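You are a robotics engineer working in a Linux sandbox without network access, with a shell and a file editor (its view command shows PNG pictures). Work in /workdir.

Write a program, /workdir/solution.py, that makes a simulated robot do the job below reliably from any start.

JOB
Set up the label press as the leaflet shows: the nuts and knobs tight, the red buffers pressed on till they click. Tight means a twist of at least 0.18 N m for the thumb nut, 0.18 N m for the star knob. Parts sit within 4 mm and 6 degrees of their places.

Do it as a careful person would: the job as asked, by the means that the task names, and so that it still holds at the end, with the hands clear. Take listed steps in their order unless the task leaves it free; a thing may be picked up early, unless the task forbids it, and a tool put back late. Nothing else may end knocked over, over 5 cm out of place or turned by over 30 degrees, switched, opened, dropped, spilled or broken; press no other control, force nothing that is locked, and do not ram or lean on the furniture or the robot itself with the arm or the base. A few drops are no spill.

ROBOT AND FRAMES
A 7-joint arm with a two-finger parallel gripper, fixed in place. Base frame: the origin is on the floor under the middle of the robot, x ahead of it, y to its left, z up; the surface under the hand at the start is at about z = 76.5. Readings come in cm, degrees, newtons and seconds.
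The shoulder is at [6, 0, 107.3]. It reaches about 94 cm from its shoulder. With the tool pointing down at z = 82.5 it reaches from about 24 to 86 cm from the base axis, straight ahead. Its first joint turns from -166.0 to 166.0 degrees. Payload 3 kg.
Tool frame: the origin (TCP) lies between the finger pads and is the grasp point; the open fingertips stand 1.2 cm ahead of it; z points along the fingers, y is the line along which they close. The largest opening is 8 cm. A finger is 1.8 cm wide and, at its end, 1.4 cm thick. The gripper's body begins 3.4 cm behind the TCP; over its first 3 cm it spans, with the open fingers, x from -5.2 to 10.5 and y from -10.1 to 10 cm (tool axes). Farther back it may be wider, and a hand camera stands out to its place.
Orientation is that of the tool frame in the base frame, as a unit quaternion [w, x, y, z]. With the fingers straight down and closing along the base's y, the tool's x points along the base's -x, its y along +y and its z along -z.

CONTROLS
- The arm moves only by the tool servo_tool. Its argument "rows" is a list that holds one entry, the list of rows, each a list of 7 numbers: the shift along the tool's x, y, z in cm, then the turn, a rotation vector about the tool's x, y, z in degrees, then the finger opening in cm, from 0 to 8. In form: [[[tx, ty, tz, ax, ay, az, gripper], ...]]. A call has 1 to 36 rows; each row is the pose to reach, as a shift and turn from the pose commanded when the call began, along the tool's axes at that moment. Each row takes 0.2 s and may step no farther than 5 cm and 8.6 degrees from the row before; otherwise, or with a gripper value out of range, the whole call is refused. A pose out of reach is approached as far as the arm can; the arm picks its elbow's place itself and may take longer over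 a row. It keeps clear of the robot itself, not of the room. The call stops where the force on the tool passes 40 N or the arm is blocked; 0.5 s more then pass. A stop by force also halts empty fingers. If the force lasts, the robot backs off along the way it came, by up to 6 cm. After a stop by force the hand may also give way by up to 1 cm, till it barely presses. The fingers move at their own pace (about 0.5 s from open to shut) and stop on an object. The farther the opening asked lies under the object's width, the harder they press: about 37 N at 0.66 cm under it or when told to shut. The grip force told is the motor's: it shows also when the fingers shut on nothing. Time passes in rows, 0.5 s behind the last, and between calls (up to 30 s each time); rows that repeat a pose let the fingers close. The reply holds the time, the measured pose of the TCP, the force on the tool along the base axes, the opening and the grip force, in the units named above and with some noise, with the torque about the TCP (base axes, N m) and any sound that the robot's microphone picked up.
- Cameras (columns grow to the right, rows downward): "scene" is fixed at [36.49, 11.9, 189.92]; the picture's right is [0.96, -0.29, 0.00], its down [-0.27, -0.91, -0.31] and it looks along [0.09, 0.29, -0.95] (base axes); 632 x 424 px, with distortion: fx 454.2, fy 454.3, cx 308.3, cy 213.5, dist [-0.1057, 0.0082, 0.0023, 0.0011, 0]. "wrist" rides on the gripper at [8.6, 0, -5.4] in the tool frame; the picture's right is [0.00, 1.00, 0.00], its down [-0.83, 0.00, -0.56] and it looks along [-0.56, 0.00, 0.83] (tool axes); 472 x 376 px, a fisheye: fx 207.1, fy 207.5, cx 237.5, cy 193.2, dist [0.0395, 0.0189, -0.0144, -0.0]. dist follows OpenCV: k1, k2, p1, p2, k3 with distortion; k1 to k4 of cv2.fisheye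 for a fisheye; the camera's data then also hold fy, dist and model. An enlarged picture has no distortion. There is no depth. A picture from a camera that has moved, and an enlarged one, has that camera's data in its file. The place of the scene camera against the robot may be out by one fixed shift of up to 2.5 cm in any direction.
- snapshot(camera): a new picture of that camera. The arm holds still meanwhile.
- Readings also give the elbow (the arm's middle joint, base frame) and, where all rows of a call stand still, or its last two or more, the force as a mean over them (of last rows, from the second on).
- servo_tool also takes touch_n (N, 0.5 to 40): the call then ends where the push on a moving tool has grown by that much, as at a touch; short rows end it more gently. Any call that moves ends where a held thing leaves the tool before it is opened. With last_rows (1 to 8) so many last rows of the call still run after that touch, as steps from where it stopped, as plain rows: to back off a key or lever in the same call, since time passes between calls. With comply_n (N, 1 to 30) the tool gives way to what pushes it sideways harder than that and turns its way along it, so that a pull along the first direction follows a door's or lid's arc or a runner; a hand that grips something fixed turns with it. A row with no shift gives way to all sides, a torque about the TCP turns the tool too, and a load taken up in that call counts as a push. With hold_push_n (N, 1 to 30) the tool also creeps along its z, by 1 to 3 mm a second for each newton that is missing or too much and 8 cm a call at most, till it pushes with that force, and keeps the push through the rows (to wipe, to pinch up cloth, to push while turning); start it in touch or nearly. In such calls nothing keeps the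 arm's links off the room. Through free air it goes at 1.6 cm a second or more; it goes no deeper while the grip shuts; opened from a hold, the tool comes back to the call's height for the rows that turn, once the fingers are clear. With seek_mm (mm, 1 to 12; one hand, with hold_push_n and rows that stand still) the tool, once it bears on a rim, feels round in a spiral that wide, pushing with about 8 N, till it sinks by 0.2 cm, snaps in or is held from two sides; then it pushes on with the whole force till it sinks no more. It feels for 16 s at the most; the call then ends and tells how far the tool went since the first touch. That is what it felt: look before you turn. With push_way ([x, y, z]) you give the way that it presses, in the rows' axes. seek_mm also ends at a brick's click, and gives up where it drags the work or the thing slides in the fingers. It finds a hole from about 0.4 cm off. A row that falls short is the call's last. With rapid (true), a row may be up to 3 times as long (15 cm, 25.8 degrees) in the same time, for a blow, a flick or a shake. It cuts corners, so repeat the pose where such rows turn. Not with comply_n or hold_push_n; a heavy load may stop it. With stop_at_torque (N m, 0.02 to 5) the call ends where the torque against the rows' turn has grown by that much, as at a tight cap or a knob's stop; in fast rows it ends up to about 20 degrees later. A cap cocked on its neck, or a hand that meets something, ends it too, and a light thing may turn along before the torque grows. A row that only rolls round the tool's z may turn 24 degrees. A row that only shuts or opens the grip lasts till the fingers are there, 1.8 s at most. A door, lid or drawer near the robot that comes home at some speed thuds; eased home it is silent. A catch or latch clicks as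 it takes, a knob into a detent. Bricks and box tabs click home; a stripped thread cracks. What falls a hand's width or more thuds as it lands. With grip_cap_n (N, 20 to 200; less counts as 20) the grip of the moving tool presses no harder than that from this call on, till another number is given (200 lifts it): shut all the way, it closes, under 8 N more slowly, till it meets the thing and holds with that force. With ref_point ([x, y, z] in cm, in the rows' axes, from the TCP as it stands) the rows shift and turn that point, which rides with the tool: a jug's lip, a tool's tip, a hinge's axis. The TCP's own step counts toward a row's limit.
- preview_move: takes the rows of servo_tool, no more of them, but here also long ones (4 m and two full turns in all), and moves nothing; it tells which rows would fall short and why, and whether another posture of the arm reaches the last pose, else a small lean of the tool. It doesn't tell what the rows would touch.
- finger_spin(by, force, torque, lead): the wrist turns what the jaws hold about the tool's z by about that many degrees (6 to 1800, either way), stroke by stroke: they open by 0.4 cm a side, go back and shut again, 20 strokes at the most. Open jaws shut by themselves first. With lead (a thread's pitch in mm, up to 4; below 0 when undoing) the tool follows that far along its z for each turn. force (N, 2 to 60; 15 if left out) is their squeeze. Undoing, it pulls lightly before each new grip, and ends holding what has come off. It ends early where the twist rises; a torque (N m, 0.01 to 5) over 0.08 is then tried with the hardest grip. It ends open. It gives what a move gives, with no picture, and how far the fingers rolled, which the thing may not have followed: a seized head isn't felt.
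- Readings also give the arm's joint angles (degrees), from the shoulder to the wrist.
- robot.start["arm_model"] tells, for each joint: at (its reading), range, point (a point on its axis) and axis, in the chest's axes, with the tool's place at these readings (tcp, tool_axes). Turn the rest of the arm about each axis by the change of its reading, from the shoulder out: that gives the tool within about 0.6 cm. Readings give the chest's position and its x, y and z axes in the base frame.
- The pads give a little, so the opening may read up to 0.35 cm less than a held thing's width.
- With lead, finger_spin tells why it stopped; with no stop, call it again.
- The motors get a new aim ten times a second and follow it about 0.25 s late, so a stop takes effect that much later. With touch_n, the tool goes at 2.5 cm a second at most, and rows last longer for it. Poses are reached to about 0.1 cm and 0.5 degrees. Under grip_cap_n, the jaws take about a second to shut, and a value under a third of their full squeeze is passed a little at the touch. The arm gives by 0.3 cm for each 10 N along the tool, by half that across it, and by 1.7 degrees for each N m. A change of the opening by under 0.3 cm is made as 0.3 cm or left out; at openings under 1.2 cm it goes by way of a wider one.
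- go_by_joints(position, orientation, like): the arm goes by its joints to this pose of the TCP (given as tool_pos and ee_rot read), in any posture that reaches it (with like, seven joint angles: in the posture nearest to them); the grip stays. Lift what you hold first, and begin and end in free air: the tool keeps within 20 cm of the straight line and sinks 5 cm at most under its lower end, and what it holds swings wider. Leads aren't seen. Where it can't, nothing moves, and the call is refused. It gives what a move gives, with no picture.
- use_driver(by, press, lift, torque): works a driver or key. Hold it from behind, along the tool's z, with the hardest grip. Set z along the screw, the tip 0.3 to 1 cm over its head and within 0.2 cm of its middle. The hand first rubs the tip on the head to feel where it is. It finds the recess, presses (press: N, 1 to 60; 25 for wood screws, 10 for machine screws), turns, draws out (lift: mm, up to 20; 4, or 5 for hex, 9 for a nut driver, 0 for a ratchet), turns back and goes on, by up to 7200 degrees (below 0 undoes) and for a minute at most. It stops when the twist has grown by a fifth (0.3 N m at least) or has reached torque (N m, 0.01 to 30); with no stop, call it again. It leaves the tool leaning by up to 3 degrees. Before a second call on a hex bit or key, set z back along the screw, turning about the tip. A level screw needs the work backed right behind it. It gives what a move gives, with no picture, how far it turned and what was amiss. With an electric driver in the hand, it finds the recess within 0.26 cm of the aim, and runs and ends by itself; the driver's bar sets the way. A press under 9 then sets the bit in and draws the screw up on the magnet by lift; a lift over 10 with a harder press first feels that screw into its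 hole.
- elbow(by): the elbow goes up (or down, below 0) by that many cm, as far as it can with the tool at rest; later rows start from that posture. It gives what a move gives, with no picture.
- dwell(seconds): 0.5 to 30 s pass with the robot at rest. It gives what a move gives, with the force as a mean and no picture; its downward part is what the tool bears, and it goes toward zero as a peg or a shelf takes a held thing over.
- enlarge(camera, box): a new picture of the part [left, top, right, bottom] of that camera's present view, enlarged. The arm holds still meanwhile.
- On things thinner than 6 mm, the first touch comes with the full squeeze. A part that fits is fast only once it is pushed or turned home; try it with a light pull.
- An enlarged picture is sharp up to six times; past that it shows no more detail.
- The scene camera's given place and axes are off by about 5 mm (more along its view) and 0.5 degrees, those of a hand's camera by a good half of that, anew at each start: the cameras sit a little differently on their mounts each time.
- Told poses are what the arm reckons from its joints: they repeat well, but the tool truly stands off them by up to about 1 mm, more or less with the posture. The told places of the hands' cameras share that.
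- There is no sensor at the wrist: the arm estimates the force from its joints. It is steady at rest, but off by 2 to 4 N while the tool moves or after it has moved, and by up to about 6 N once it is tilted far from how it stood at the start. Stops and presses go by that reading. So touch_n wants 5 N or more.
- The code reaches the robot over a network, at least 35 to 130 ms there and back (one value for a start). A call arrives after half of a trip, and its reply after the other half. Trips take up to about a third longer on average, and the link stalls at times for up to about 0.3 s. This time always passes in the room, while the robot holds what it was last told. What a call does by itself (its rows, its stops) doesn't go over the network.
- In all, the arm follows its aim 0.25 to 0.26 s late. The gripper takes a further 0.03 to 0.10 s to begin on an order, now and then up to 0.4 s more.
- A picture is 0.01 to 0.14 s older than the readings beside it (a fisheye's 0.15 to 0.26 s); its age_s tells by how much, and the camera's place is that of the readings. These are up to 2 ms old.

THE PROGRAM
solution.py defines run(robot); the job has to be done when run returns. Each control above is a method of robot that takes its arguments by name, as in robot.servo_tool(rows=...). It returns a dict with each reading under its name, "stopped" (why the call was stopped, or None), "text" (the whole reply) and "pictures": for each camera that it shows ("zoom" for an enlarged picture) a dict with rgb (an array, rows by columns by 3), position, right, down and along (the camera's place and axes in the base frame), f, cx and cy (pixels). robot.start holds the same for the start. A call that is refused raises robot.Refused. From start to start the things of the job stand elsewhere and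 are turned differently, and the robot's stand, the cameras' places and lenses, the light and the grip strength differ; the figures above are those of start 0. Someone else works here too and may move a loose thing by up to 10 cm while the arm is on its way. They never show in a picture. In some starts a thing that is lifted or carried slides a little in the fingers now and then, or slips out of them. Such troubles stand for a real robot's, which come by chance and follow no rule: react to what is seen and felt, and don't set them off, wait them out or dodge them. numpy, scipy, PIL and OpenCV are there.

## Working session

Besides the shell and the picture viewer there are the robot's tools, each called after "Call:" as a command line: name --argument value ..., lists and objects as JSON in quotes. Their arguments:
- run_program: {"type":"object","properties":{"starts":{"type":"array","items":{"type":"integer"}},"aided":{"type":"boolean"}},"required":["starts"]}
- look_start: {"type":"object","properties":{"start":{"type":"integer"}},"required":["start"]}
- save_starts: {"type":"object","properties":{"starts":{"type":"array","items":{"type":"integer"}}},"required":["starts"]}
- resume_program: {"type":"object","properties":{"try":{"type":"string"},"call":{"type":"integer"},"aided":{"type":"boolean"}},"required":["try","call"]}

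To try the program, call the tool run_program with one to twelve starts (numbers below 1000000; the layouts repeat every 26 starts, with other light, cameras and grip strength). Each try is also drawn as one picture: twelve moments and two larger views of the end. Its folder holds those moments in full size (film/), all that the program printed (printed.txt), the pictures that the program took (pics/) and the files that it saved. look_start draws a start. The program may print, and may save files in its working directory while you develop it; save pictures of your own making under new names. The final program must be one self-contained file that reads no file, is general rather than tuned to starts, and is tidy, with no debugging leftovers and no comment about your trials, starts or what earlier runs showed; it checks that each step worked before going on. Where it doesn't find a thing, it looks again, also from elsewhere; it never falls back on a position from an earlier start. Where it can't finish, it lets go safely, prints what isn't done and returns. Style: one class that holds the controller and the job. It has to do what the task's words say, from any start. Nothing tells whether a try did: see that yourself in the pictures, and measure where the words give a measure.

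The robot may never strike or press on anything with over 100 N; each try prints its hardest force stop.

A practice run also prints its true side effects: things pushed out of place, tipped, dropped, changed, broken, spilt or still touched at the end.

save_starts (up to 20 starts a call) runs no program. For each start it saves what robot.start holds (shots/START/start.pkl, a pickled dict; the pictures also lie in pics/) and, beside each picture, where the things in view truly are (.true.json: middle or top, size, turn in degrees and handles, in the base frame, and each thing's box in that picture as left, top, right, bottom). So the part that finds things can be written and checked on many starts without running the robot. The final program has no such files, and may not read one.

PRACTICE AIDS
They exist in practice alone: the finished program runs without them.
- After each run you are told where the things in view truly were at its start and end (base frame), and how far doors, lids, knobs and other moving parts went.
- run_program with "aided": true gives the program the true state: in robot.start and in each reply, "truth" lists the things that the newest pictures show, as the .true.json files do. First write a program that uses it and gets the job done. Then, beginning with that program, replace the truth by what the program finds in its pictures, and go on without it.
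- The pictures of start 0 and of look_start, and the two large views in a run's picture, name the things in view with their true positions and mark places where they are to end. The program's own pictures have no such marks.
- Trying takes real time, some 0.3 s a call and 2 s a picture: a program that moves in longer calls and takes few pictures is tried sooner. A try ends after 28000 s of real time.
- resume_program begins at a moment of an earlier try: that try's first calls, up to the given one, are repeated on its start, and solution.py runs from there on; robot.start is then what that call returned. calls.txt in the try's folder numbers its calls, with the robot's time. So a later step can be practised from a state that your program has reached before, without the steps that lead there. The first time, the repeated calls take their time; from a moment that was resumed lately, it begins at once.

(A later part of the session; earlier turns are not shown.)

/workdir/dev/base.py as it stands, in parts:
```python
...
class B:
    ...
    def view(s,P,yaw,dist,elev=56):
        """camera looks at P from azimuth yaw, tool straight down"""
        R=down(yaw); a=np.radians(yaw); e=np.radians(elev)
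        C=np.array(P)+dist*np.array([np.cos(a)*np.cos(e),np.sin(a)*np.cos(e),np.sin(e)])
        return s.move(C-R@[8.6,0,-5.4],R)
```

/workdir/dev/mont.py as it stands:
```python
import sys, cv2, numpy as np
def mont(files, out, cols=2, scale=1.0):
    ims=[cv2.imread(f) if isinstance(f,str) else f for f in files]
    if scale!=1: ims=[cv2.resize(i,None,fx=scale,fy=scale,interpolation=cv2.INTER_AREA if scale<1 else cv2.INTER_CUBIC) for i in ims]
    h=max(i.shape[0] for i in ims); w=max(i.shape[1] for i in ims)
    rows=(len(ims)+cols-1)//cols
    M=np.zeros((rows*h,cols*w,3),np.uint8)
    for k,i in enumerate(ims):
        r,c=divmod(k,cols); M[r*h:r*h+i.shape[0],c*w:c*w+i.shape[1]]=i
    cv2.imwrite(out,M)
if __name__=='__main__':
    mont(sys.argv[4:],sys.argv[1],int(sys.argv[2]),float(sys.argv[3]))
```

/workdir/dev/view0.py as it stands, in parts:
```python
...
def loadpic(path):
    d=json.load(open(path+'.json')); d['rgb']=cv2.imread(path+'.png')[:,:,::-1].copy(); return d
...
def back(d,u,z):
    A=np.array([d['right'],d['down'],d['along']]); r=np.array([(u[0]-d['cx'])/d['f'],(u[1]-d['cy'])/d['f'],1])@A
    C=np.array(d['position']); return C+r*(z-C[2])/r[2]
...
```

View /workdir/dev/m1.png

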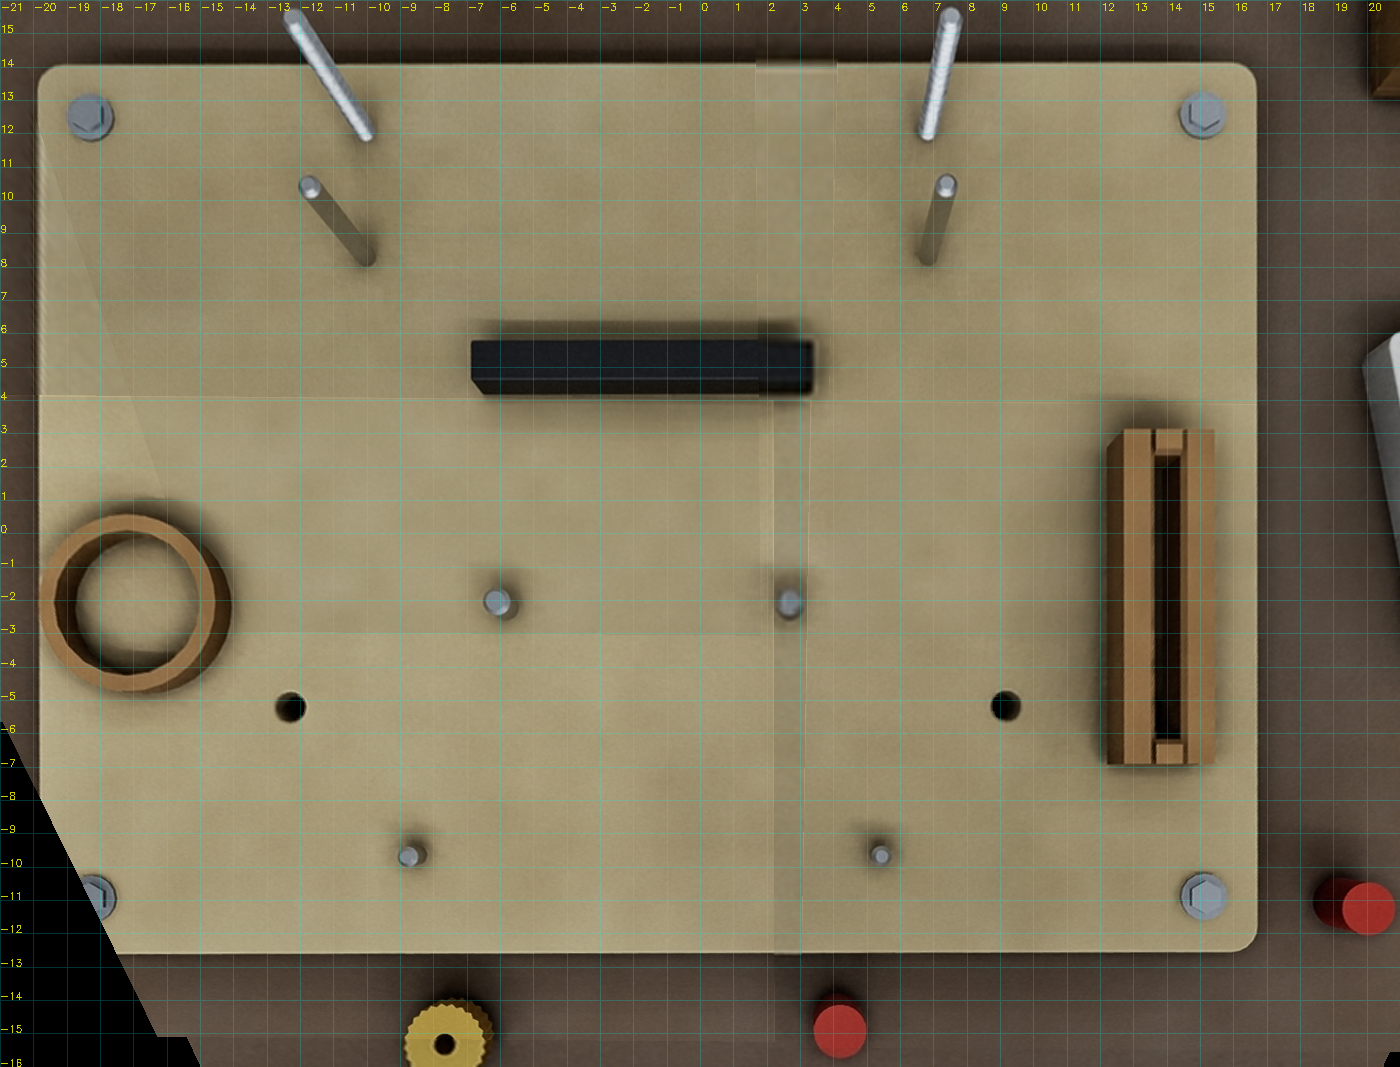

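```bash
cd /workdir && cat > dev/geo.py <<'EOF'
import itertools
from types import SimpleNamespace as Record

import cv2
import numpy as np
from scipy import ndimage
from scipy.spatial.transform import Rotation

# ---------------------------------------------------------------- frames
# Lengths are in cm and angles in degrees. A pose is a 4 x 4 matrix.


def pose(shift=(0, 0, 0), turn=(0, 0, 0)):
    out = np.eye(4)
    out[:3, :3] = Rotation.from_rotvec(turn, degrees=True).as_matrix()
    out[:3, 3] = shift
    return out


def upright(x, y, z, yaw=0.0):
    return pose((x, y, z), (0, 0, yaw))


def inverse(T):
    out = np.eye(4)
    out[:3, :3] = T[:3, :3].T
    out[:3, 3] = -T[:3, :3].T @ T[:3, 3]
    return out


def apply(T, points):
    return np.asarray(points, float) @ T[:3, :3].T + T[:3, 3]


def turn_of(T):
    return Rotation.from_matrix(T[:3, :3]).as_rotvec(degrees=True)


def unit(v):
    v = np.asarray(v, float)
    return v / np.maximum(np.linalg.norm(v, axis=-1, keepdims=True), 1e-9)


def heading(v):
    return float(np.degrees(np.arctan2(v[1], v[0])))


def wrap(angle, period=360.0):
    return (angle + period / 2) % period - period / 2


# ---------------------------------------------------------------- cameras


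def make_view(picture):
    """A picture with its camera: T is the camera's pose (right, down, along)."""
    axes = np.array([picture["right"], picture["down"], picture["along"]], float).T
    u, _, vt = np.linalg.svd(axes)
    T = np.eye(4)
    T[:3, :3], T[:3, 3] = u @ vt, picture["position"]
    return Record(rgb=picture["rgb"], T=T, told=T, lens=picture.get("model"), dist=picture.get("dist"),
                  f=np.array([picture["f"], picture.get("fy", picture["f"])]),
                  c=np.array([picture["cx"], picture["cy"]]))


def to_pixels(view, v):
    """Pixels of points given in the camera's axes."""
    if view.lens == "fisheye":
        r = np.maximum(np.hypot(v[..., 0], v[..., 1]), 1e-9)
        a = np.arctan2(r, v[..., 2])
        bent = a * np.polyval([*view.dist[::-1], 1.0], a * a)
        return view.c + view.f * v[..., :2] * (bent / r)[..., None]
    xy = v[..., :2] / np.maximum(v[..., 2:], 1e-3)
    if view.lens == "radial":
        k1, k2, p1, p2, k3 = view.dist
        x, y = xy[..., 0], xy[..., 1]
        r2 = x * x + y * y
        gain = np.where(r2 < 1.5, 1 + r2 * (k1 + r2 * (k2 + r2 * k3)), 1.0)
        xy = np.stack([x * gain + 2 * p1 * x * y + p2 * (r2 + 2 * x * x),
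                       y * gain + p1 * (r2 + 2 * y * y) + 2 * p2 * x * y], -1)
    return view.c + view.f * xy


def project(view, points):
    return to_pixels(view, apply(inverse(view.T), points))


def in_picture(view, pixels, margin=0):
    h, w = view.rgb.shape[:2]
    return ((pixels >= margin) & (pixels <= np.array([w, h]) - 1 - margin)).all(-1)


def sample(image, pixels):
    flat = np.clip(pixels, -1e4, 1e4).astype(np.float32).reshape(pixels.shape[0], -1, 2)
    out = cv2.remap(image, flat[..., 0], flat[..., 1], cv2.INTER_LINEAR, borderMode=cv2.BORDER_REPLICATE)
    return out.reshape(pixels.shape[:-1] + image.shape[2:])


# ---------------------------------------------------------------- shapes
# A shape holds points on its sharp edges (with the edges' directions), its round
# sides (whose outline depends on the eye) and the convex solids that it is made of.

SPACING = 0.15


def shape(*pieces, edges=(), sides=(), solids=()):
    return Record(edges=[*edges] + [e for p in pieces for e in p.edges],
                  sides=[*sides] + [s for p in pieces for s in p.sides],
                  solids=[*solids] + [s for p in pieces for s in p.solids])


def moved(T, item):
    R = T[:3, :3]
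    return shape(edges=[(apply(T, p), t @ R.T) for p, t in item.edges],
                 sides=[(apply(T, a), apply(T, b), ra, rb) for a, b, ra, rb in item.sides],
                 solids=[Record(corners=apply(T, s.corners), normals=s.normals @ R.T,
                                offsets=s.offsets + s.normals @ R.T @ T[:3, 3]) for s in item.solids])


def line(a, b, trim=0.12):
    a, b = np.array(a, float), np.array(b, float)
    length = np.linalg.norm(b - a)
    count = int(np.clip(length / SPACING + 0.37, 3, 40))
    points = a + np.linspace(trim, length - trim, count)[:, None] * unit(b - a)
    return shape(edges=[(points, np.tile(unit(b - a), (count, 1)))])


def loop(x, y, z, radius):
    """A level closed edge; radius is a number or a function of the angle."""
    at = radius if callable(radius) else lambda angle: radius + 0 * angle
    count = int(np.clip(2 * np.pi * at(0.0) / SPACING, 24, 60))
    angle = (np.arange(count) + 0.5) * 2 * np.pi / count

    def point(a):
        return np.column_stack([x + at(a) * np.cos(a), y + at(a) * np.sin(a), z + 0 * a])
    return shape(edges=[(point(angle), unit(point(angle + 0.01) - point(angle - 0.01)))])


def frame(xs, ys, z, trim=0.12):
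    corners = [(xs[0], ys[0], z), (xs[1], ys[0], z), (xs[1], ys[1], z), (xs[0], ys[1], z)]
    return shape(*[line(a, b, trim) for a, b in zip(corners, corners[1:] + corners[:1])])


def brick(xs, ys, zs):
    """A box without marked edges."""
    low, high = np.sort([xs, ys, zs], axis=1).T
    return shape(solids=[Record(corners=np.array(list(itertools.product(xs, ys, zs)), float),
                                normals=np.vstack([np.eye(3), -np.eye(3)]), offsets=np.r_[high, -low])])


def box(xs, ys, zs, trim=0.12):
    posts = [line((x, y, zs[0]), (x, y, zs[1])) for x in xs for y in ys] if trim < 0.3 else []
    return shape(brick(xs, ys, zs), frame(xs, ys, zs[0], trim), frame(xs, ys, zs[1], trim), *posts)


def drum(x, y, zs, radius, top=None):
    """An upright cylinder, or a cone if it has another radius at its top, without marked edges."""
    top = radius if top is None else top
    angle = np.arange(12) * np.pi / 6
    ring = np.column_stack([np.cos(angle), np.sin(angle), 0 * angle])
    corners = np.vstack([(x, y, zs[0]) + radius * ring, (x, y, zs[1]) + top * ring])
    walls = unit(np.cross(np.roll(corners[:12], -1, 0) - corners[:12], corners[12:] - corners[:12]))
    return shape(solids=[Record(corners=corners, normals=np.vstack([walls, (0, 0, 1), (0, 0, -1)]),
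                                offsets=np.r_[(walls * corners[:12]).sum(1), zs[1], -zs[0]])])


def rod(x, y, zs, radius, top=None):
    side = (np.array([x, y, zs[0]], float), np.array([x, y, zs[1]], float), radius, radius if top is None else top)
    return shape(drum(x, y, zs, radius, top), sides=[side])


def outline(item, eye):
    """Points and directions of all edges of a shape, for an eye given in the shape's frame."""
    points, tangents = [p for p, _ in item.edges], [t for _, t in item.edges]
    for a, b, ra, rb in item.sides:
        axis, length = unit(b - a), np.linalg.norm(b - a)
        away = (eye - a) - ((eye - a) @ axis) * axis
        lean = (ra + (rb - ra) * ((eye - a) @ axis) / length) / max(np.linalg.norm(away), 1e-6)
        if abs(lean) < 0.95:
            share = np.linspace(0.08, 0.92, int(np.clip(length / SPACING + 0.37, 3, 20)))[:, None]
            for sign in (1, -1):
                out = lean * unit(away) + sign * np.sqrt(1 - lean ** 2) * np.cross(axis, unit(away))
                points.append((a + ra * out) * (1 - share) + (b + rb * out) * share)
                tangents.append(np.tile(unit(b - a + (rb - ra) * out), (len(share), 1)))
    return np.vstack(points), np.vstack(tangents)


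def hidden(points, eye, solids, grow):
    """Which points lie behind or inside the solids, each grown by that much."""
    out = np.zeros(len(points), bool)
    rays = eye - points
    for s in solids:
        gap, rate = s.offsets + grow - points @ s.normals.T, rays @ s.normals.T
        reach = gap / np.where(np.abs(rate) < 1e-9, 1e-9, rate)
        enter = np.where(rate <= -1e-9, reach, 0).max(1).clip(0)
        out |= enter < np.where(rate > -1e-9, reach, 1).min(1).clip(None, 1)
    return out


# ---------------------------------------------------------------- fitting shapes to pictures


def find_edges(view, item, T, reach, screens=()):
    """Looks for the visible edges of a shape at pose T within reach (cm) of where they should be."""
    eye = apply(inverse(T), view.T[:3, 3])
    points, tangents = outline(item, eye)
    world = apply(T, points)
    pixels = project(view, world)
    seen = in_picture(view, pixels, 4) & ~hidden(points, eye, item.solids, -0.02)
    seen &= ~hidden(world, view.T[:3, 3], screens, 0.08)
    along = project(view, apply(T, points + 0.01 * tangents)) - pixels
    scale = view.f[0] / apply(inverse(view.T), world)[:, 2].clip(1)
    index = np.flatnonzero(seen & (np.linalg.norm(along, axis=1) > 0.002 * scale))
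    along, pixels, scale = unit(along[index]), pixels[index], scale[index]
    across = along[:, ::-1] * (1, -1)
    found = Record(view=view, index=index, points=points[index], across=across, scale=scale,
                   pixels=pixels, strength=np.zeros(len(index)))
    if len(index) == 0:
        return found
    if not hasattr(view, "smooth"):
        view.smooth = np.sqrt(cv2.GaussianBlur(view.rgb.astype(np.float32), (0, 0), 0.7) + 8.0)
    span = np.clip(reach * scale, 2.0, 60.0)
    steps = np.arange(-np.ceil(span.max()) - 2, np.ceil(span.max()) + 2.1, 0.5)
    grid = (pixels[:, None, None] + steps[None, :, None, None] * across[:, None, None]
            + np.array([-2.0, -1.0, 0.0, 1.0, 2.0])[None, None, :, None] * along[:, None, None])
    profile = sample(view.smooth, grid).mean(2)
    slope = np.linalg.norm(profile[:, 4:] - profile[:, :-4], axis=2)
    steps = steps[2:-2]
    peak = (slope >= np.roll(slope, 1, 1)) & (slope >= np.roll(slope, -1, 1)) & (np.abs(steps) <= span[:, None])
    merit = peak * np.minimum(slope, 2.0 + 0.1 * slope) * np.exp(-(steps / span[:, None]) ** 2)
    best, rows = merit.argmax(1).clip(1, len(steps) - 2), np.arange(len(index))
    left, middle, right = (slope[rows, best + k] for k in (-1, 0, 1))
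    offset = steps[best] + 0.25 * np.clip((left - right) / np.minimum(left - 2 * middle + right, -1e-6), -1, 1)
    found.pixels = pixels + offset[:, None] * across
    found.strength = np.where(merit[rows, best] > 0, np.clip((middle - 0.3) / 0.9, 0, 1), 0)
    return found
EOF
cat > dev/fitdims.py <<'EOF'
"""development: fit dimensions, pose and camera mount to many pictures"""
import sys; sys.path.insert(0,'dev')
from geo import *
import pickle
def draw(view,item,T,screens=(),scale=1):
    im=np.ascontiguousarray(view.rgb[:,:,::-1])
    if scale!=1: im=cv2.resize(im,None,fx=scale,fy=scale,interpolation=cv2.INTER_CUBIC)
    e=find_edges(view,item,T,0.01,screens)
    if len(e.index):
        for p in project(view,apply(T,e.points)):
            cv2.circle(im,(int(round(((p[0]+.5)*scale-.5)*16)),int(round(((p[1]+.5)*scale-.5)*16))),12,(255,0,255),-1,cv2.LINE_AA,4)
    return im
HAND=shape(brick((-3,3),(-10,10),(-9,-3.4)),*[brick((-1.1,1.1),(s*3.9,s*5.6),(-1.2,1.3)) for s in (1,-1)],*[brick((-1.2,1.2),(s*4.2,s*7.5),(-3.6,-0.8)) for s in (1,-1)])
def toolpose(p,q):
    T=np.eye(4); T[:3,3]=p; T[:3,:3]=Rotation.from_quat([*q[1:],q[0]]).as_matrix(); return T
def load(path,names=None):
    out=[];groups={}
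    for name,p,q,pic in pickle.load(open(path,'rb')):
        v=make_view(pic); v.name=name; v.tool=toolpose(p,q); v.group=groups.setdefault(tuple(np.round(np.array(p)/0.2).astype(int)),len(groups)); v.screens=moved(v.tool,HAND).solids
        out.append(v)
    return out
def fitall(views,build,dims,free,T,mount,fitmount,reaches,pose_sig=(10,10,10,1e-4,1e-4,10),wob=(0.04,0.05),verbose=True):
    """dims: dict; free: names; unknowns: pose(6), mount(6), dims, per-group wobble(6)"""
    groups=sorted({v.group for v in views}); G=len(groups); nd=len(free)
    x=np.zeros(12+nd+6*G); x[6:12]=mount; d0=np.array([dims[k] for k in free])
    sig=np.r_[pose_sig,([0.5]*3+[0.5]*3 if fitmount else [1e-5]*6),[1.0]*nd,([wob[0]]*3+[wob[1]]*3)*G]
    x0=x.copy()
    def state(x):
        return T@pose(x[:3],x[3:6]),{**dims,**dict(zip(free,d0+x[12:12+nd]))}
    def cam(v,x):
        g=12+nd+6*groups.index(v.group); w=x[g:g+6]
        return v.told@pose(x[6:9],x[9:12])@pose(w[:3],w[3:])
    for reach in reaches:
        Tc,dc=state(x); item=build(**dc)
        items=[build(**{**dc,k:dc[k]+1e-4}) for k in free]
        H=np.diag(1/sig**2); b=-(x-x0)/sig**2; allr=[]
        for v in views:
            v.T=cam(v,x); e=find_edges(v,item,Tc,reach,v.screens)
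            if len(e.index)<3: continue
            eye=apply(inverse(Tc),v.T[:3,3])
            def res(pts,Tc,C): return ((to_pixels(v,apply(inverse(C)@Tc,pts))-e.pixels)*e.across).sum(1)
            r=res(e.points,Tc,v.T); J=np.zeros((len(r),len(x))); g=12+nd+6*groups.index(v.group)
            for k in [*range(12),*range(g,g+6)]:
                y=x.copy(); y[k]+=1e-4; J[:,k]=(res(e.points,state(y)[0],cam(v,y))-r)/1e-4
            for k,it in enumerate(items):
                p=outline(it,eye)[0]
                if len(p)==len(outline(item,eye)[0]): J[:,12+k]=(res(p[e.index],Tc,v.T)-r)/1e-4
            c=np.maximum(reach*e.scale*0.5,0.8); w=e.strength/(1+(r/c)**2)**2
            H+=(J.T*w)@J; b-=(J.T*w)@r; allr.append(np.abs(r[e.strength>.5]))
        x+=np.linalg.solve(H,b)
        allr=np.concatenate(allr)
    if verbose: print('n',len(allr),'median px',np.median(allr).round(2),'<1px',(allr<1).mean().round(2))
    for v in views: v.T=cam(v,x)
    Tc,dc=state(x); sd=np.sqrt(np.diag(np.linalg.inv(H)))
    if verbose:
        print('pose',Tc[:3,3].round(3),turn_of(Tc).round(2),'mount',x[6:12].round(3),'sd',sd[6:12].round(3))
        print({k:round(float(dc[k]),3) for k in free})
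        print('wobble rms',x[12+nd:].reshape(-1,6).std(0).round(3))
    return Tc,dc,x[6:12]
EOF
cat > dev/fit_board.py <<'EOF'
import sys; sys.path.insert(0,'dev')
from fitdims import *
from mont import mont
def board(W=18.3,D=13.3,bx=16.7,by=11.7,br=0.7,bh=0.08,sx=8.4,sy=11.3,sh=5.6,sr=0.3,py=7.5,ph=3.7,pr=0.3,barx=5,bar0=3.4,bar1=4.6,barh=1.2,
          qx=4.3,qy=-2.8,qh=1.0,qr=0.27,hx=10.7,hy=-5.95,hr=0.45,fx=7,fy=-10.3,fh=0.9,fr=0.2,rx=-15,ry=-2.8,rh=1,ro=2.6,ri=2.1,lx=15,ly=-2.8,lh=1.5,lw=1.3,ll=4.8,li=0.5,str_=0.22,ptr=0.17):
    p=[frame((-W,W),(-D,D),0,1.2)]
    for s in (1,-1):
        p+=[loop(s*bx,t*by,bh,br) for t in (1,-1)]
        p+=[rod(s*sx,sy,(0,sh),sr),loop(s*sx,sy,sh,str_),rod(s*sx,py,(0,ph-0.15),pr),loop(s*sx,py,ph,ptr),loop(s*qx,qy,qh,qr),loop(s*hx,hy,0,hr),loop(s*fx,fy,fh,fr)]
    p+=[box((-barx,barx),(bar0,bar1),(0,barh)),loop(rx,ry,rh,ro),loop(rx,ry,rh,ri),box((lx-lw,lx-li),(ly-ll,ly+ll),(0,lh)),box((lx+li,lx+lw),(ly-ll,ly+ll),(0,lh))]
    return shape(*p)
if __name__=='__main__':
    import inspect
    dims={k:v.default for k,v in inspect.signature(board).parameters.items()}
    views=load('runs/006_start0/log.pkl')[:67]
    import view0, glob
    for g,ks in enumerate(((3,4,5,6,7),(11,12,13,14,15),(18,19,20,21,22),(26,27,28,29,30))):
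        for k in ks:
            v=make_view(view0.loadpic(f'runs/004_start0/pics/{k:03d}_zoom')); v.group=100+g; v.name='x'
            Tc=np.eye(4); Tc[:3,:3]=np.array([[0,1,0],[-0.8269,0,-0.5623],[-0.5623,0,0.8269]]).T; Tc[:3,3]=[8.6,0,-5.4]
            v.screens=moved(v.told@inverse(Tc),HAND).solids; views.append(v)
    T=upright(38.5,43.5,76.5,-44.7)@pose((-1.6,0.75,0))
    T,dims,m=fitall(views,board,dims,[],T,np.zeros(6),True,[0.6,0.5,0.4,0.3,0.2])
    T,dims,m=fitall(views,board,dims,list(dims),T,m,True,[0.4,0.3,0.3,0.2,0.2,0.1,0.1,0.05,0.05,0.03,0.03])
    pickle.dump((T,dims,m),open('dev/board0.pkl','wb'))
    it=board(**dims)
    mont([draw(views[i],it,T,views[i].screens) for i in (17,26,36,5,65,57,68,69,70)],'dev/m1.png',3)
EOF
time python3 dev/fit_board.py
```

```text
n 20821 median px 0.94 <1px 0.53
pose [37.946 45.24  76.035] [  0.   -0.  -44.9] mount [ 0.024  0.005  0.449  0.205 -0.073  0.33 ] sd [0.021 0.277 0.409 0.016 0.049 0.071]
{}
wobble rms [0.122 0.08  0.102 0.11  0.307 0.143]
n 20582 median px 0.27 <1px 0.88
pose [38.082 45.335 75.846] [  0.    -0.   -44.98] mount [-0.005 -0.046  0.409  0.1   -0.185  0.337] sd [0.021 0.277 0.409 0.017 0.049 0.071]
{'W': 18.457, 'D': 13.462, 'bx': 16.786, 'by': 11.788, 'br': 0.685, 'bh': 0.125, 'sx': 8.498, 'sy': 11.44, 'sh': 5.294, 'sr': 0.293, 'py': 7.618, 'ph': 3.499, 'pr': 0.298, 'barx': 4.971, 'bar0': 3.456, 'bar1': 4.611, 'barh': 1.12, 'qx': 4.302, 'qy': -2.982, 'qh': 0.983, 'qr': 0.4, 'hx': 10.838, 'hy': -6.001, 'hr': 0.44, 'fx': 6.996, 'fy': -10.481, 'fh': 0.909, 'fr': 0.175, 'rx': -15.197, 'ry': -2.984, 'rh': 0.91, 'ro': 2.593, 'ri': 2.12, 'lx': 15.195, 'ly': -2.981, 'lh': 1.597, 'lw': 1.302, 'll': 4.8, 'li': 0.386, 'str_': 0.108, 'ptr': 0.153}
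wobble rms [0.01  0.018 0.016 0.028 0.023 0.025]
real	1m16.768s
user	2m19.022s
sys	0m0.567s
```

View /workdir/dev/m1.png

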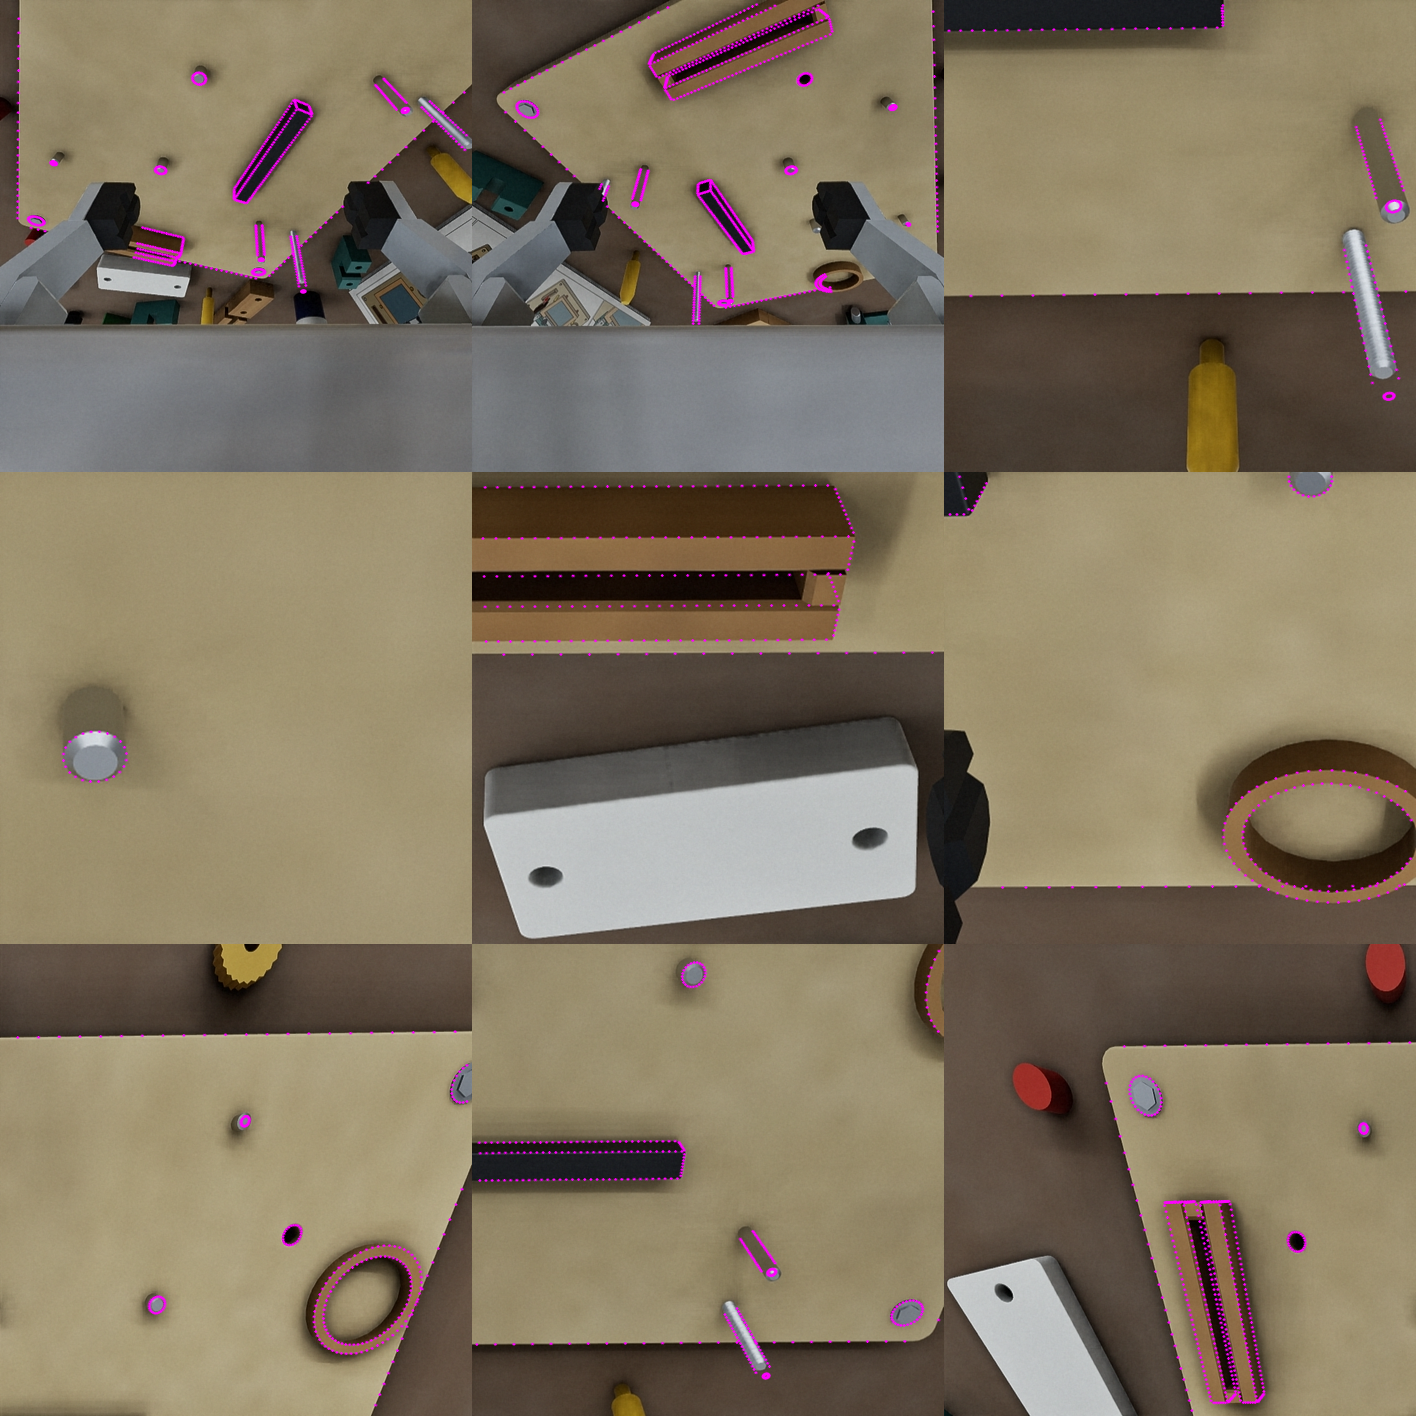

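```bash
cd /workdir && export OMP_NUM_THREADS=1 OPENBLAS_NUM_THREADS=1 && cat > dev/fit_parts.py <<'EOF'
import sys; sys.path.insert(0,'dev')
from fitdims import *
from mont import mont
import inspect
T0,_,m=pickle.load(open('dev/board0.pkl','rb'))
views=load('runs/006_start0/log.pkl')
def block(a=1.1,b=3.1,h=3.0,s=0.65,c=0.8,f=1.3,hy=1.9,hr=0.35):
    p=[brick((-a,a),(-b,b),(0,f)),frame((-a,a),(-b,b),0)]
    for t in (1,-1):
        p+=[brick((-a,a),(t*s,t*b),(0,h-0.05)),loop(0,t*hy,h,hr),line((-a,t*b,h),(a,t*b,h))]
        for x in (a,-a): p+=[line((x,t*c,h),(x,t*b,h)),line((x,t*b,0),(x,t*b,h)),line((x,t*s,f),(x,t*s,h-0.2)),line((x,-s,f),(x,s,f))]
    return shape(*p)
def strap(a=1.1,b=3.1,h=1.0,hy=1.9,hr=0.35): return shape(box((-a,a),(-b,b),(0,h)),loop(0,hy,h,hr),loop(0,-hy,h,hr))
def clamp(a=5.5,b=1.0,h=1.0,hx=3.5,hr=0.35): return shape(box((-a,a),(-b,b),(0,h)),loop(hx,0,h,hr),loop(-hx,0,h,hr))
def platen(a=5.5,b=2.8,h=1.6,hx=4.3,hr=0.45): return shape(box((-a,a),(-b,b),(0,h),0.6),loop(hx,0,h,hr),loop(-hx,0,h,hr))
def peg(r0=0.4,h0=1.2,r=0.75,h1=4.4,h=5.4,rt=0.4): return shape(rod(0,0,(0.1,h0),r0),rod(0,0,(h0,h1),r),rod(0,0,(h1,h),r,rt),loop(0,0,h,rt),loop(0,0,h0,r))
def buffer(r=0.8,h=1.8): return shape(rod(0,0,(0,h),r),loop(0,0,h,r),loop(0,0,0,r))
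def nut(r=1.3,d=0.05,h=1.5,h0=0.4,r0=0.9,hr=0.33): return shape(rod(0,0,(h0,h),r-0.02),loop(0,0,h,r-d),loop(0,0,h,hr),loop(0,0,h0,r-d),rod(0,0,(0,h0),r0),loop(0,0,0,r0))
def knob(r=1.55,d=0.14,d2=0.0,h=2.0,h0=0.8,r0=0.9,hr=0.33):
    f=lambda a:r+d*np.cos(5*a)+d2*np.cos(10*a)
    return shape(drum(0,0,(h0,h),r-d),loop(0,0,h,f),loop(0,0,h0,f),loop(0,0,h,hr),rod(0,0,(0,h0),r0))
def pot(r=1.9,h0=3.3,R=2.1,h=4.2): return shape(rod(0,0,(0,h0),r),rod(0,0,(h0,h-0.1),R),loop(0,0,h-0.03,R-0.03),loop(0,0,h0,R),loop(0,0,0,r))
def squeegee(a=4.0,b=0.9,h=5.5,h0=2.2,ba=3.8,bb=0.3): return shape(box((-a,a),(-b,b),(h0,h),0.6),box((-ba,ba),(-bb,bb),(0,h0)))
def arm(L=10,r=0.6,za=0.9,ya=2.85,bl=7.2,b0=1.85,b1=3.85,bh=2.0,pl=5.5,p0=-3.85,ph=0.6,sx=3.5,sy=-2.4,sh=3.8,sr=0.3):
    X=pose((0,ya,za),(0,90,0))
    p=[box((-bl,bl),(b0,b1),(0,bh)),brick((-pl,pl),(p0,b0),(0,ph)),line((-pl,p0,ph),(pl,p0,ph)),line((-pl,p0,0),(pl,p0,0))]
    for s in (1,-1):
        p+=[moved(X,shape(rod(0,0,sorted((s*bl,s*L)),r),loop(0,0,s*L,r))),line((s*pl,p0,ph),(s*pl,b0,ph)),line((s*pl,p0,0),(s*pl,b0,0)),rod(s*sx,sy,(ph,sh),sr),loop(s*sx,sy,sh,sr-0.03)]
    return shape(*p)
def screen(a=10,b=8.6,h=1.6,ia=8,i0=-6.6,i1=6,hx=3.5,hy=7.4,hr=0.37,m=0.1,ma=7.3,m0=-5.9,m1=5.3):
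    return shape(brick((-a,a),(-b,i0),(0,h)),brick((-a,a),(i1,b),(0,h)),brick((-a,-ia),(-b,b),(0,h)),brick((ia,a),(-b,b),(0,h)),frame((-a,a),(-b,b),h),frame((-a,a),(-b,b),0),frame((-ia,ia),(i0,i1),h),loop(hx,hy,h,hr),loop(-hx,hy,h,hr),frame((-ma,ma),(m0,m1),m))
Z=74.05
P=dict(block=(66.7,23.2,-10),strap=(69.8,1.9,-103),clamp=(7.3,55.9,-66),platen=(57.2,26.9,56),peg=(64.8,32.5,0),buffer=(45.1,21.1,0),nut=(77.6,7,0),knob=(55.0,14.2,0),pot=(72.2,44.7,0),squeegee=(70.1,15.9,-149),arm=(6.4,70.4,-52),screen=(23.5,83.1,-115))
if __name__=='__main__':
  ims=[]
  for k in sys.argv[1:]:
    f=globals()[k]; dims={a:v.default for a,v in inspect.signature(f).parameters.items()}
    vs=[v for v in views if v.name==k]; x,y,yaw=P[k]
    if k=='knob':
        import view0
        pic=[l[3] for l in pickle.load(open('runs/006_start0/log.pkl','rb'))][91]
        x,y,_=view0.back(pic,(189,256),76.5); yaw=heading(view0.back(pic,(190,372),76.5)-[x,y,0])
    T=upright(x,y,Z,yaw)
    print('==',k)
    T,dims,_=fitall(vs,f,dims,[],T,m,False,[0.4,0.3,0.2],pose_sig=(1,1,0.05,1e-4,1e-4,3),verbose=False)
    T,dims,_=fitall(vs,f,dims,list(dims),T,m,False,[0.5,0.4,0.3,0.3,0.2,0.2,0.1,0.1,0.05,0.05,0.03,0.03],pose_sig=(1,1,0.3,1e-4,1e-4,3),wob=(0.015,0.03))
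    ims+=[draw(v,f(**dims),T,v.screens) for v in vs]
  mont(ims,'dev/m1.png',3)
EOF
python3 dev/fit_parts.py block strap clamp platen buffer pot; python3 dev/fit_parts.py peg nut knob; cp dev/m1.png dev/m2.png; python3 dev/fit_parts.py squeegee arm screen
```

```text
== block
n 777 median px 0.35 <1px 0.88
pose [66.565 23.328 73.9  ] [  0.    -0.   -10.42] mount [-0.005 -0.046  0.409  0.1   -0.185  0.337] sd [0. 0. 0. 0. 0. 0.]
{'a': 1.102, 'b': 3.079, 'h': 2.939, 's': 0.646, 'c': 0.8, 'f': 1.56, 'hy': 1.897, 'hr': 0.339}
wobble rms [0.01  0.01  0.012 0.009 0.009 0.011]
== strap
n 630 median px 0.1 <1px 0.99
pose [69.671  2.019 73.85 ] [  -0.      0.   -103.26] mount [-0.005 -0.046  0.409  0.1   -0.185  0.337] sd [0. 0. 0. 0. 0. 0.]
{'a': 1.106, 'b': 3.107, 'h': 0.997, 'hy': 1.9, 'hr': 0.331}
wobble rms [0.002 0.005 0.007 0.007 0.003 0.015]
== clamp
n 649 median px 0.14 <1px 0.99
pose [ 7.239 56.013 73.862] [  0.    -0.   -65.53] mount [-0.005 -0.046  0.409  0.1   -0.185  0.337] sd [0. 0. 0. 0. 0. 0.]
{'a': 5.487, 'b': 0.999, 'h': 0.937, 'hx': 3.504, 'hr': 0.354}
wobble rms [0.004 0.003 0.004 0.007 0.007 0.01 ]
== platen
n 760 median px 0.13 <1px 0.99
pose [57.162 27.069 73.849] [-0.   -0.   55.81] mount [-0.005 -0.046  0.409  0.1   -0.185  0.337] sd [0. 0. 0. 0. 0. 0.]
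{'a': 5.514, 'b': 2.807, 'h': 1.518, 'hx': 4.318, 'hr': 0.442}
wobble rms [0.014 0.013 0.002 0.018 0.019 0.024]
== buffer
n 197 median px 0.17 <1px 0.99
pose [44.993 21.242 73.844] [ 0. -0.  0.] mount [-0.005 -0.046  0.409  0.1   -0.185  0.337] sd [0. 0. 0. 0. 0. 0.]
{'r': 0.803, 'h': 1.776}
wobble rms [0.009 0.    0.004 0.002 0.012 0.004]
== pot
n 420 median px 0.56 <1px 0.71
pose [72.114 44.798 73.886] [ 0. -0. -0.] mount [-0.005 -0.046  0.409  0.1   -0.185  0.337] sd [0. 0. 0. 0. 0. 0.]
{'r': 1.98, 'h0': 3.174, 'R': 2.117, 'h': 4.111}
wobble rms [0.011 0.012 0.008 0.02  0.017 0.002]
== peg
n 219 median px 0.1 <1px 0.95
pose [64.683 32.62  73.923] [ 0. -0. -0.] mount [-0.005 -0.046  0.409  0.1   -0.185  0.337] sd [0. 0. 0. 0. 0. 0.]
{'r0': 0.405, 'h0': 1.308, 'r': 0.755, 'h1': 4.511, 'h': 5.308, 'rt': 0.402}
wobble rms [0.014 0.003 0.    0.003 0.018 0.006]
== nut
n 299 median px 0.56 <1px 0.66
pose [77.579  7.129 73.86 ] [ 0. -0.  0.] mount [-0.005 -0.046  0.409  0.1   -0.185  0.337] sd [0. 0. 0. 0. 0. 0.]
{'r': 1.265, 'd': 0.044, 'h': 1.454, 'h0': 0.478, 'r0': 0.876, 'hr': 0.329}
wobble rms [0.006 0.003 0.    0.006 0.009 0.003]
== knob
n 218 median px 0.16 <1px 0.92
pose [55.454 14.136 72.821] [-0.    0.   11.96] mount [-0.005 -0.046  0.409  0.1   -0.185  0.337] sd [0. 0. 0. 0. 0. 0.]
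{'r': 1.391, 'd': 0.135, 'd2': -0.001, 'h': 2.507, 'h0': 1.297, 'r0': 1.016, 'hr': 0.334}
wobble rms [0.045 0.042 0.011 0.068 0.058 0.018]
== squeegee
n 522 median px 0.34 <1px 0.83
pose [70.026 16.051 73.87 ] [  -0.      0.   -148.68] mount [-0.005 -0.046  0.409  0.1   -0.185  0.337] sd [0. 0. 0. 0. 0. 0.]
{'a': 3.959, 'b': 0.86, 'h': 5.17, 'h0': 2.28, 'ba': 3.98, 'bb': 0.277}
wobble rms [0.022 0.017 0.011 0.026 0.028 0.021]
== arm
n 1420 median px 0.2 <1px 0.93
pose [ 6.274 70.446 73.895] [ -0.    -0.   -51.87] mount [-0.005 -0.046  0.409  0.1   -0.185  0.337] sd [0. 0. 0. 0. 0. 0.]
{'L': 10.002, 'r': 0.496, 'za': 1.014, 'ya': 2.801, 'bl': 7.272, 'b0': 1.515, 'b1': 3.913, 'bh': 1.763, 'pl': 5.995, 'p0': -3.812, 'ph': 0.516, 'sx': 3.494, 'sy': -2.195, 'sh': 3.693, 'sr': 0.309}
wobble rms [0.007 0.005 0.006 0.012 0.013 0.008]
== screen
n 1618 median px 0.11 <1px 1.0
pose [23.441 83.144 73.912] [   0.     -0.   -115.21] mount [-0.005 -0.046  0.409  0.1   -0.185  0.337] sd [0. 0. 0. 0. 0. 0.]
{'a': 9.982, 'b': 8.593, 'h': 1.492, 'ia': 7.983, 'i0': -6.624, 'i1': 6.377, 'hx': 3.496, 'hy': 7.476, 'hr': 0.336, 'm': 0.008, 'ma': 7.02, 'm0': -5.689, 'm1': 5.467}
wobble rms [0.026 0.007 0.023 0.025 0.033 0.023]
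```

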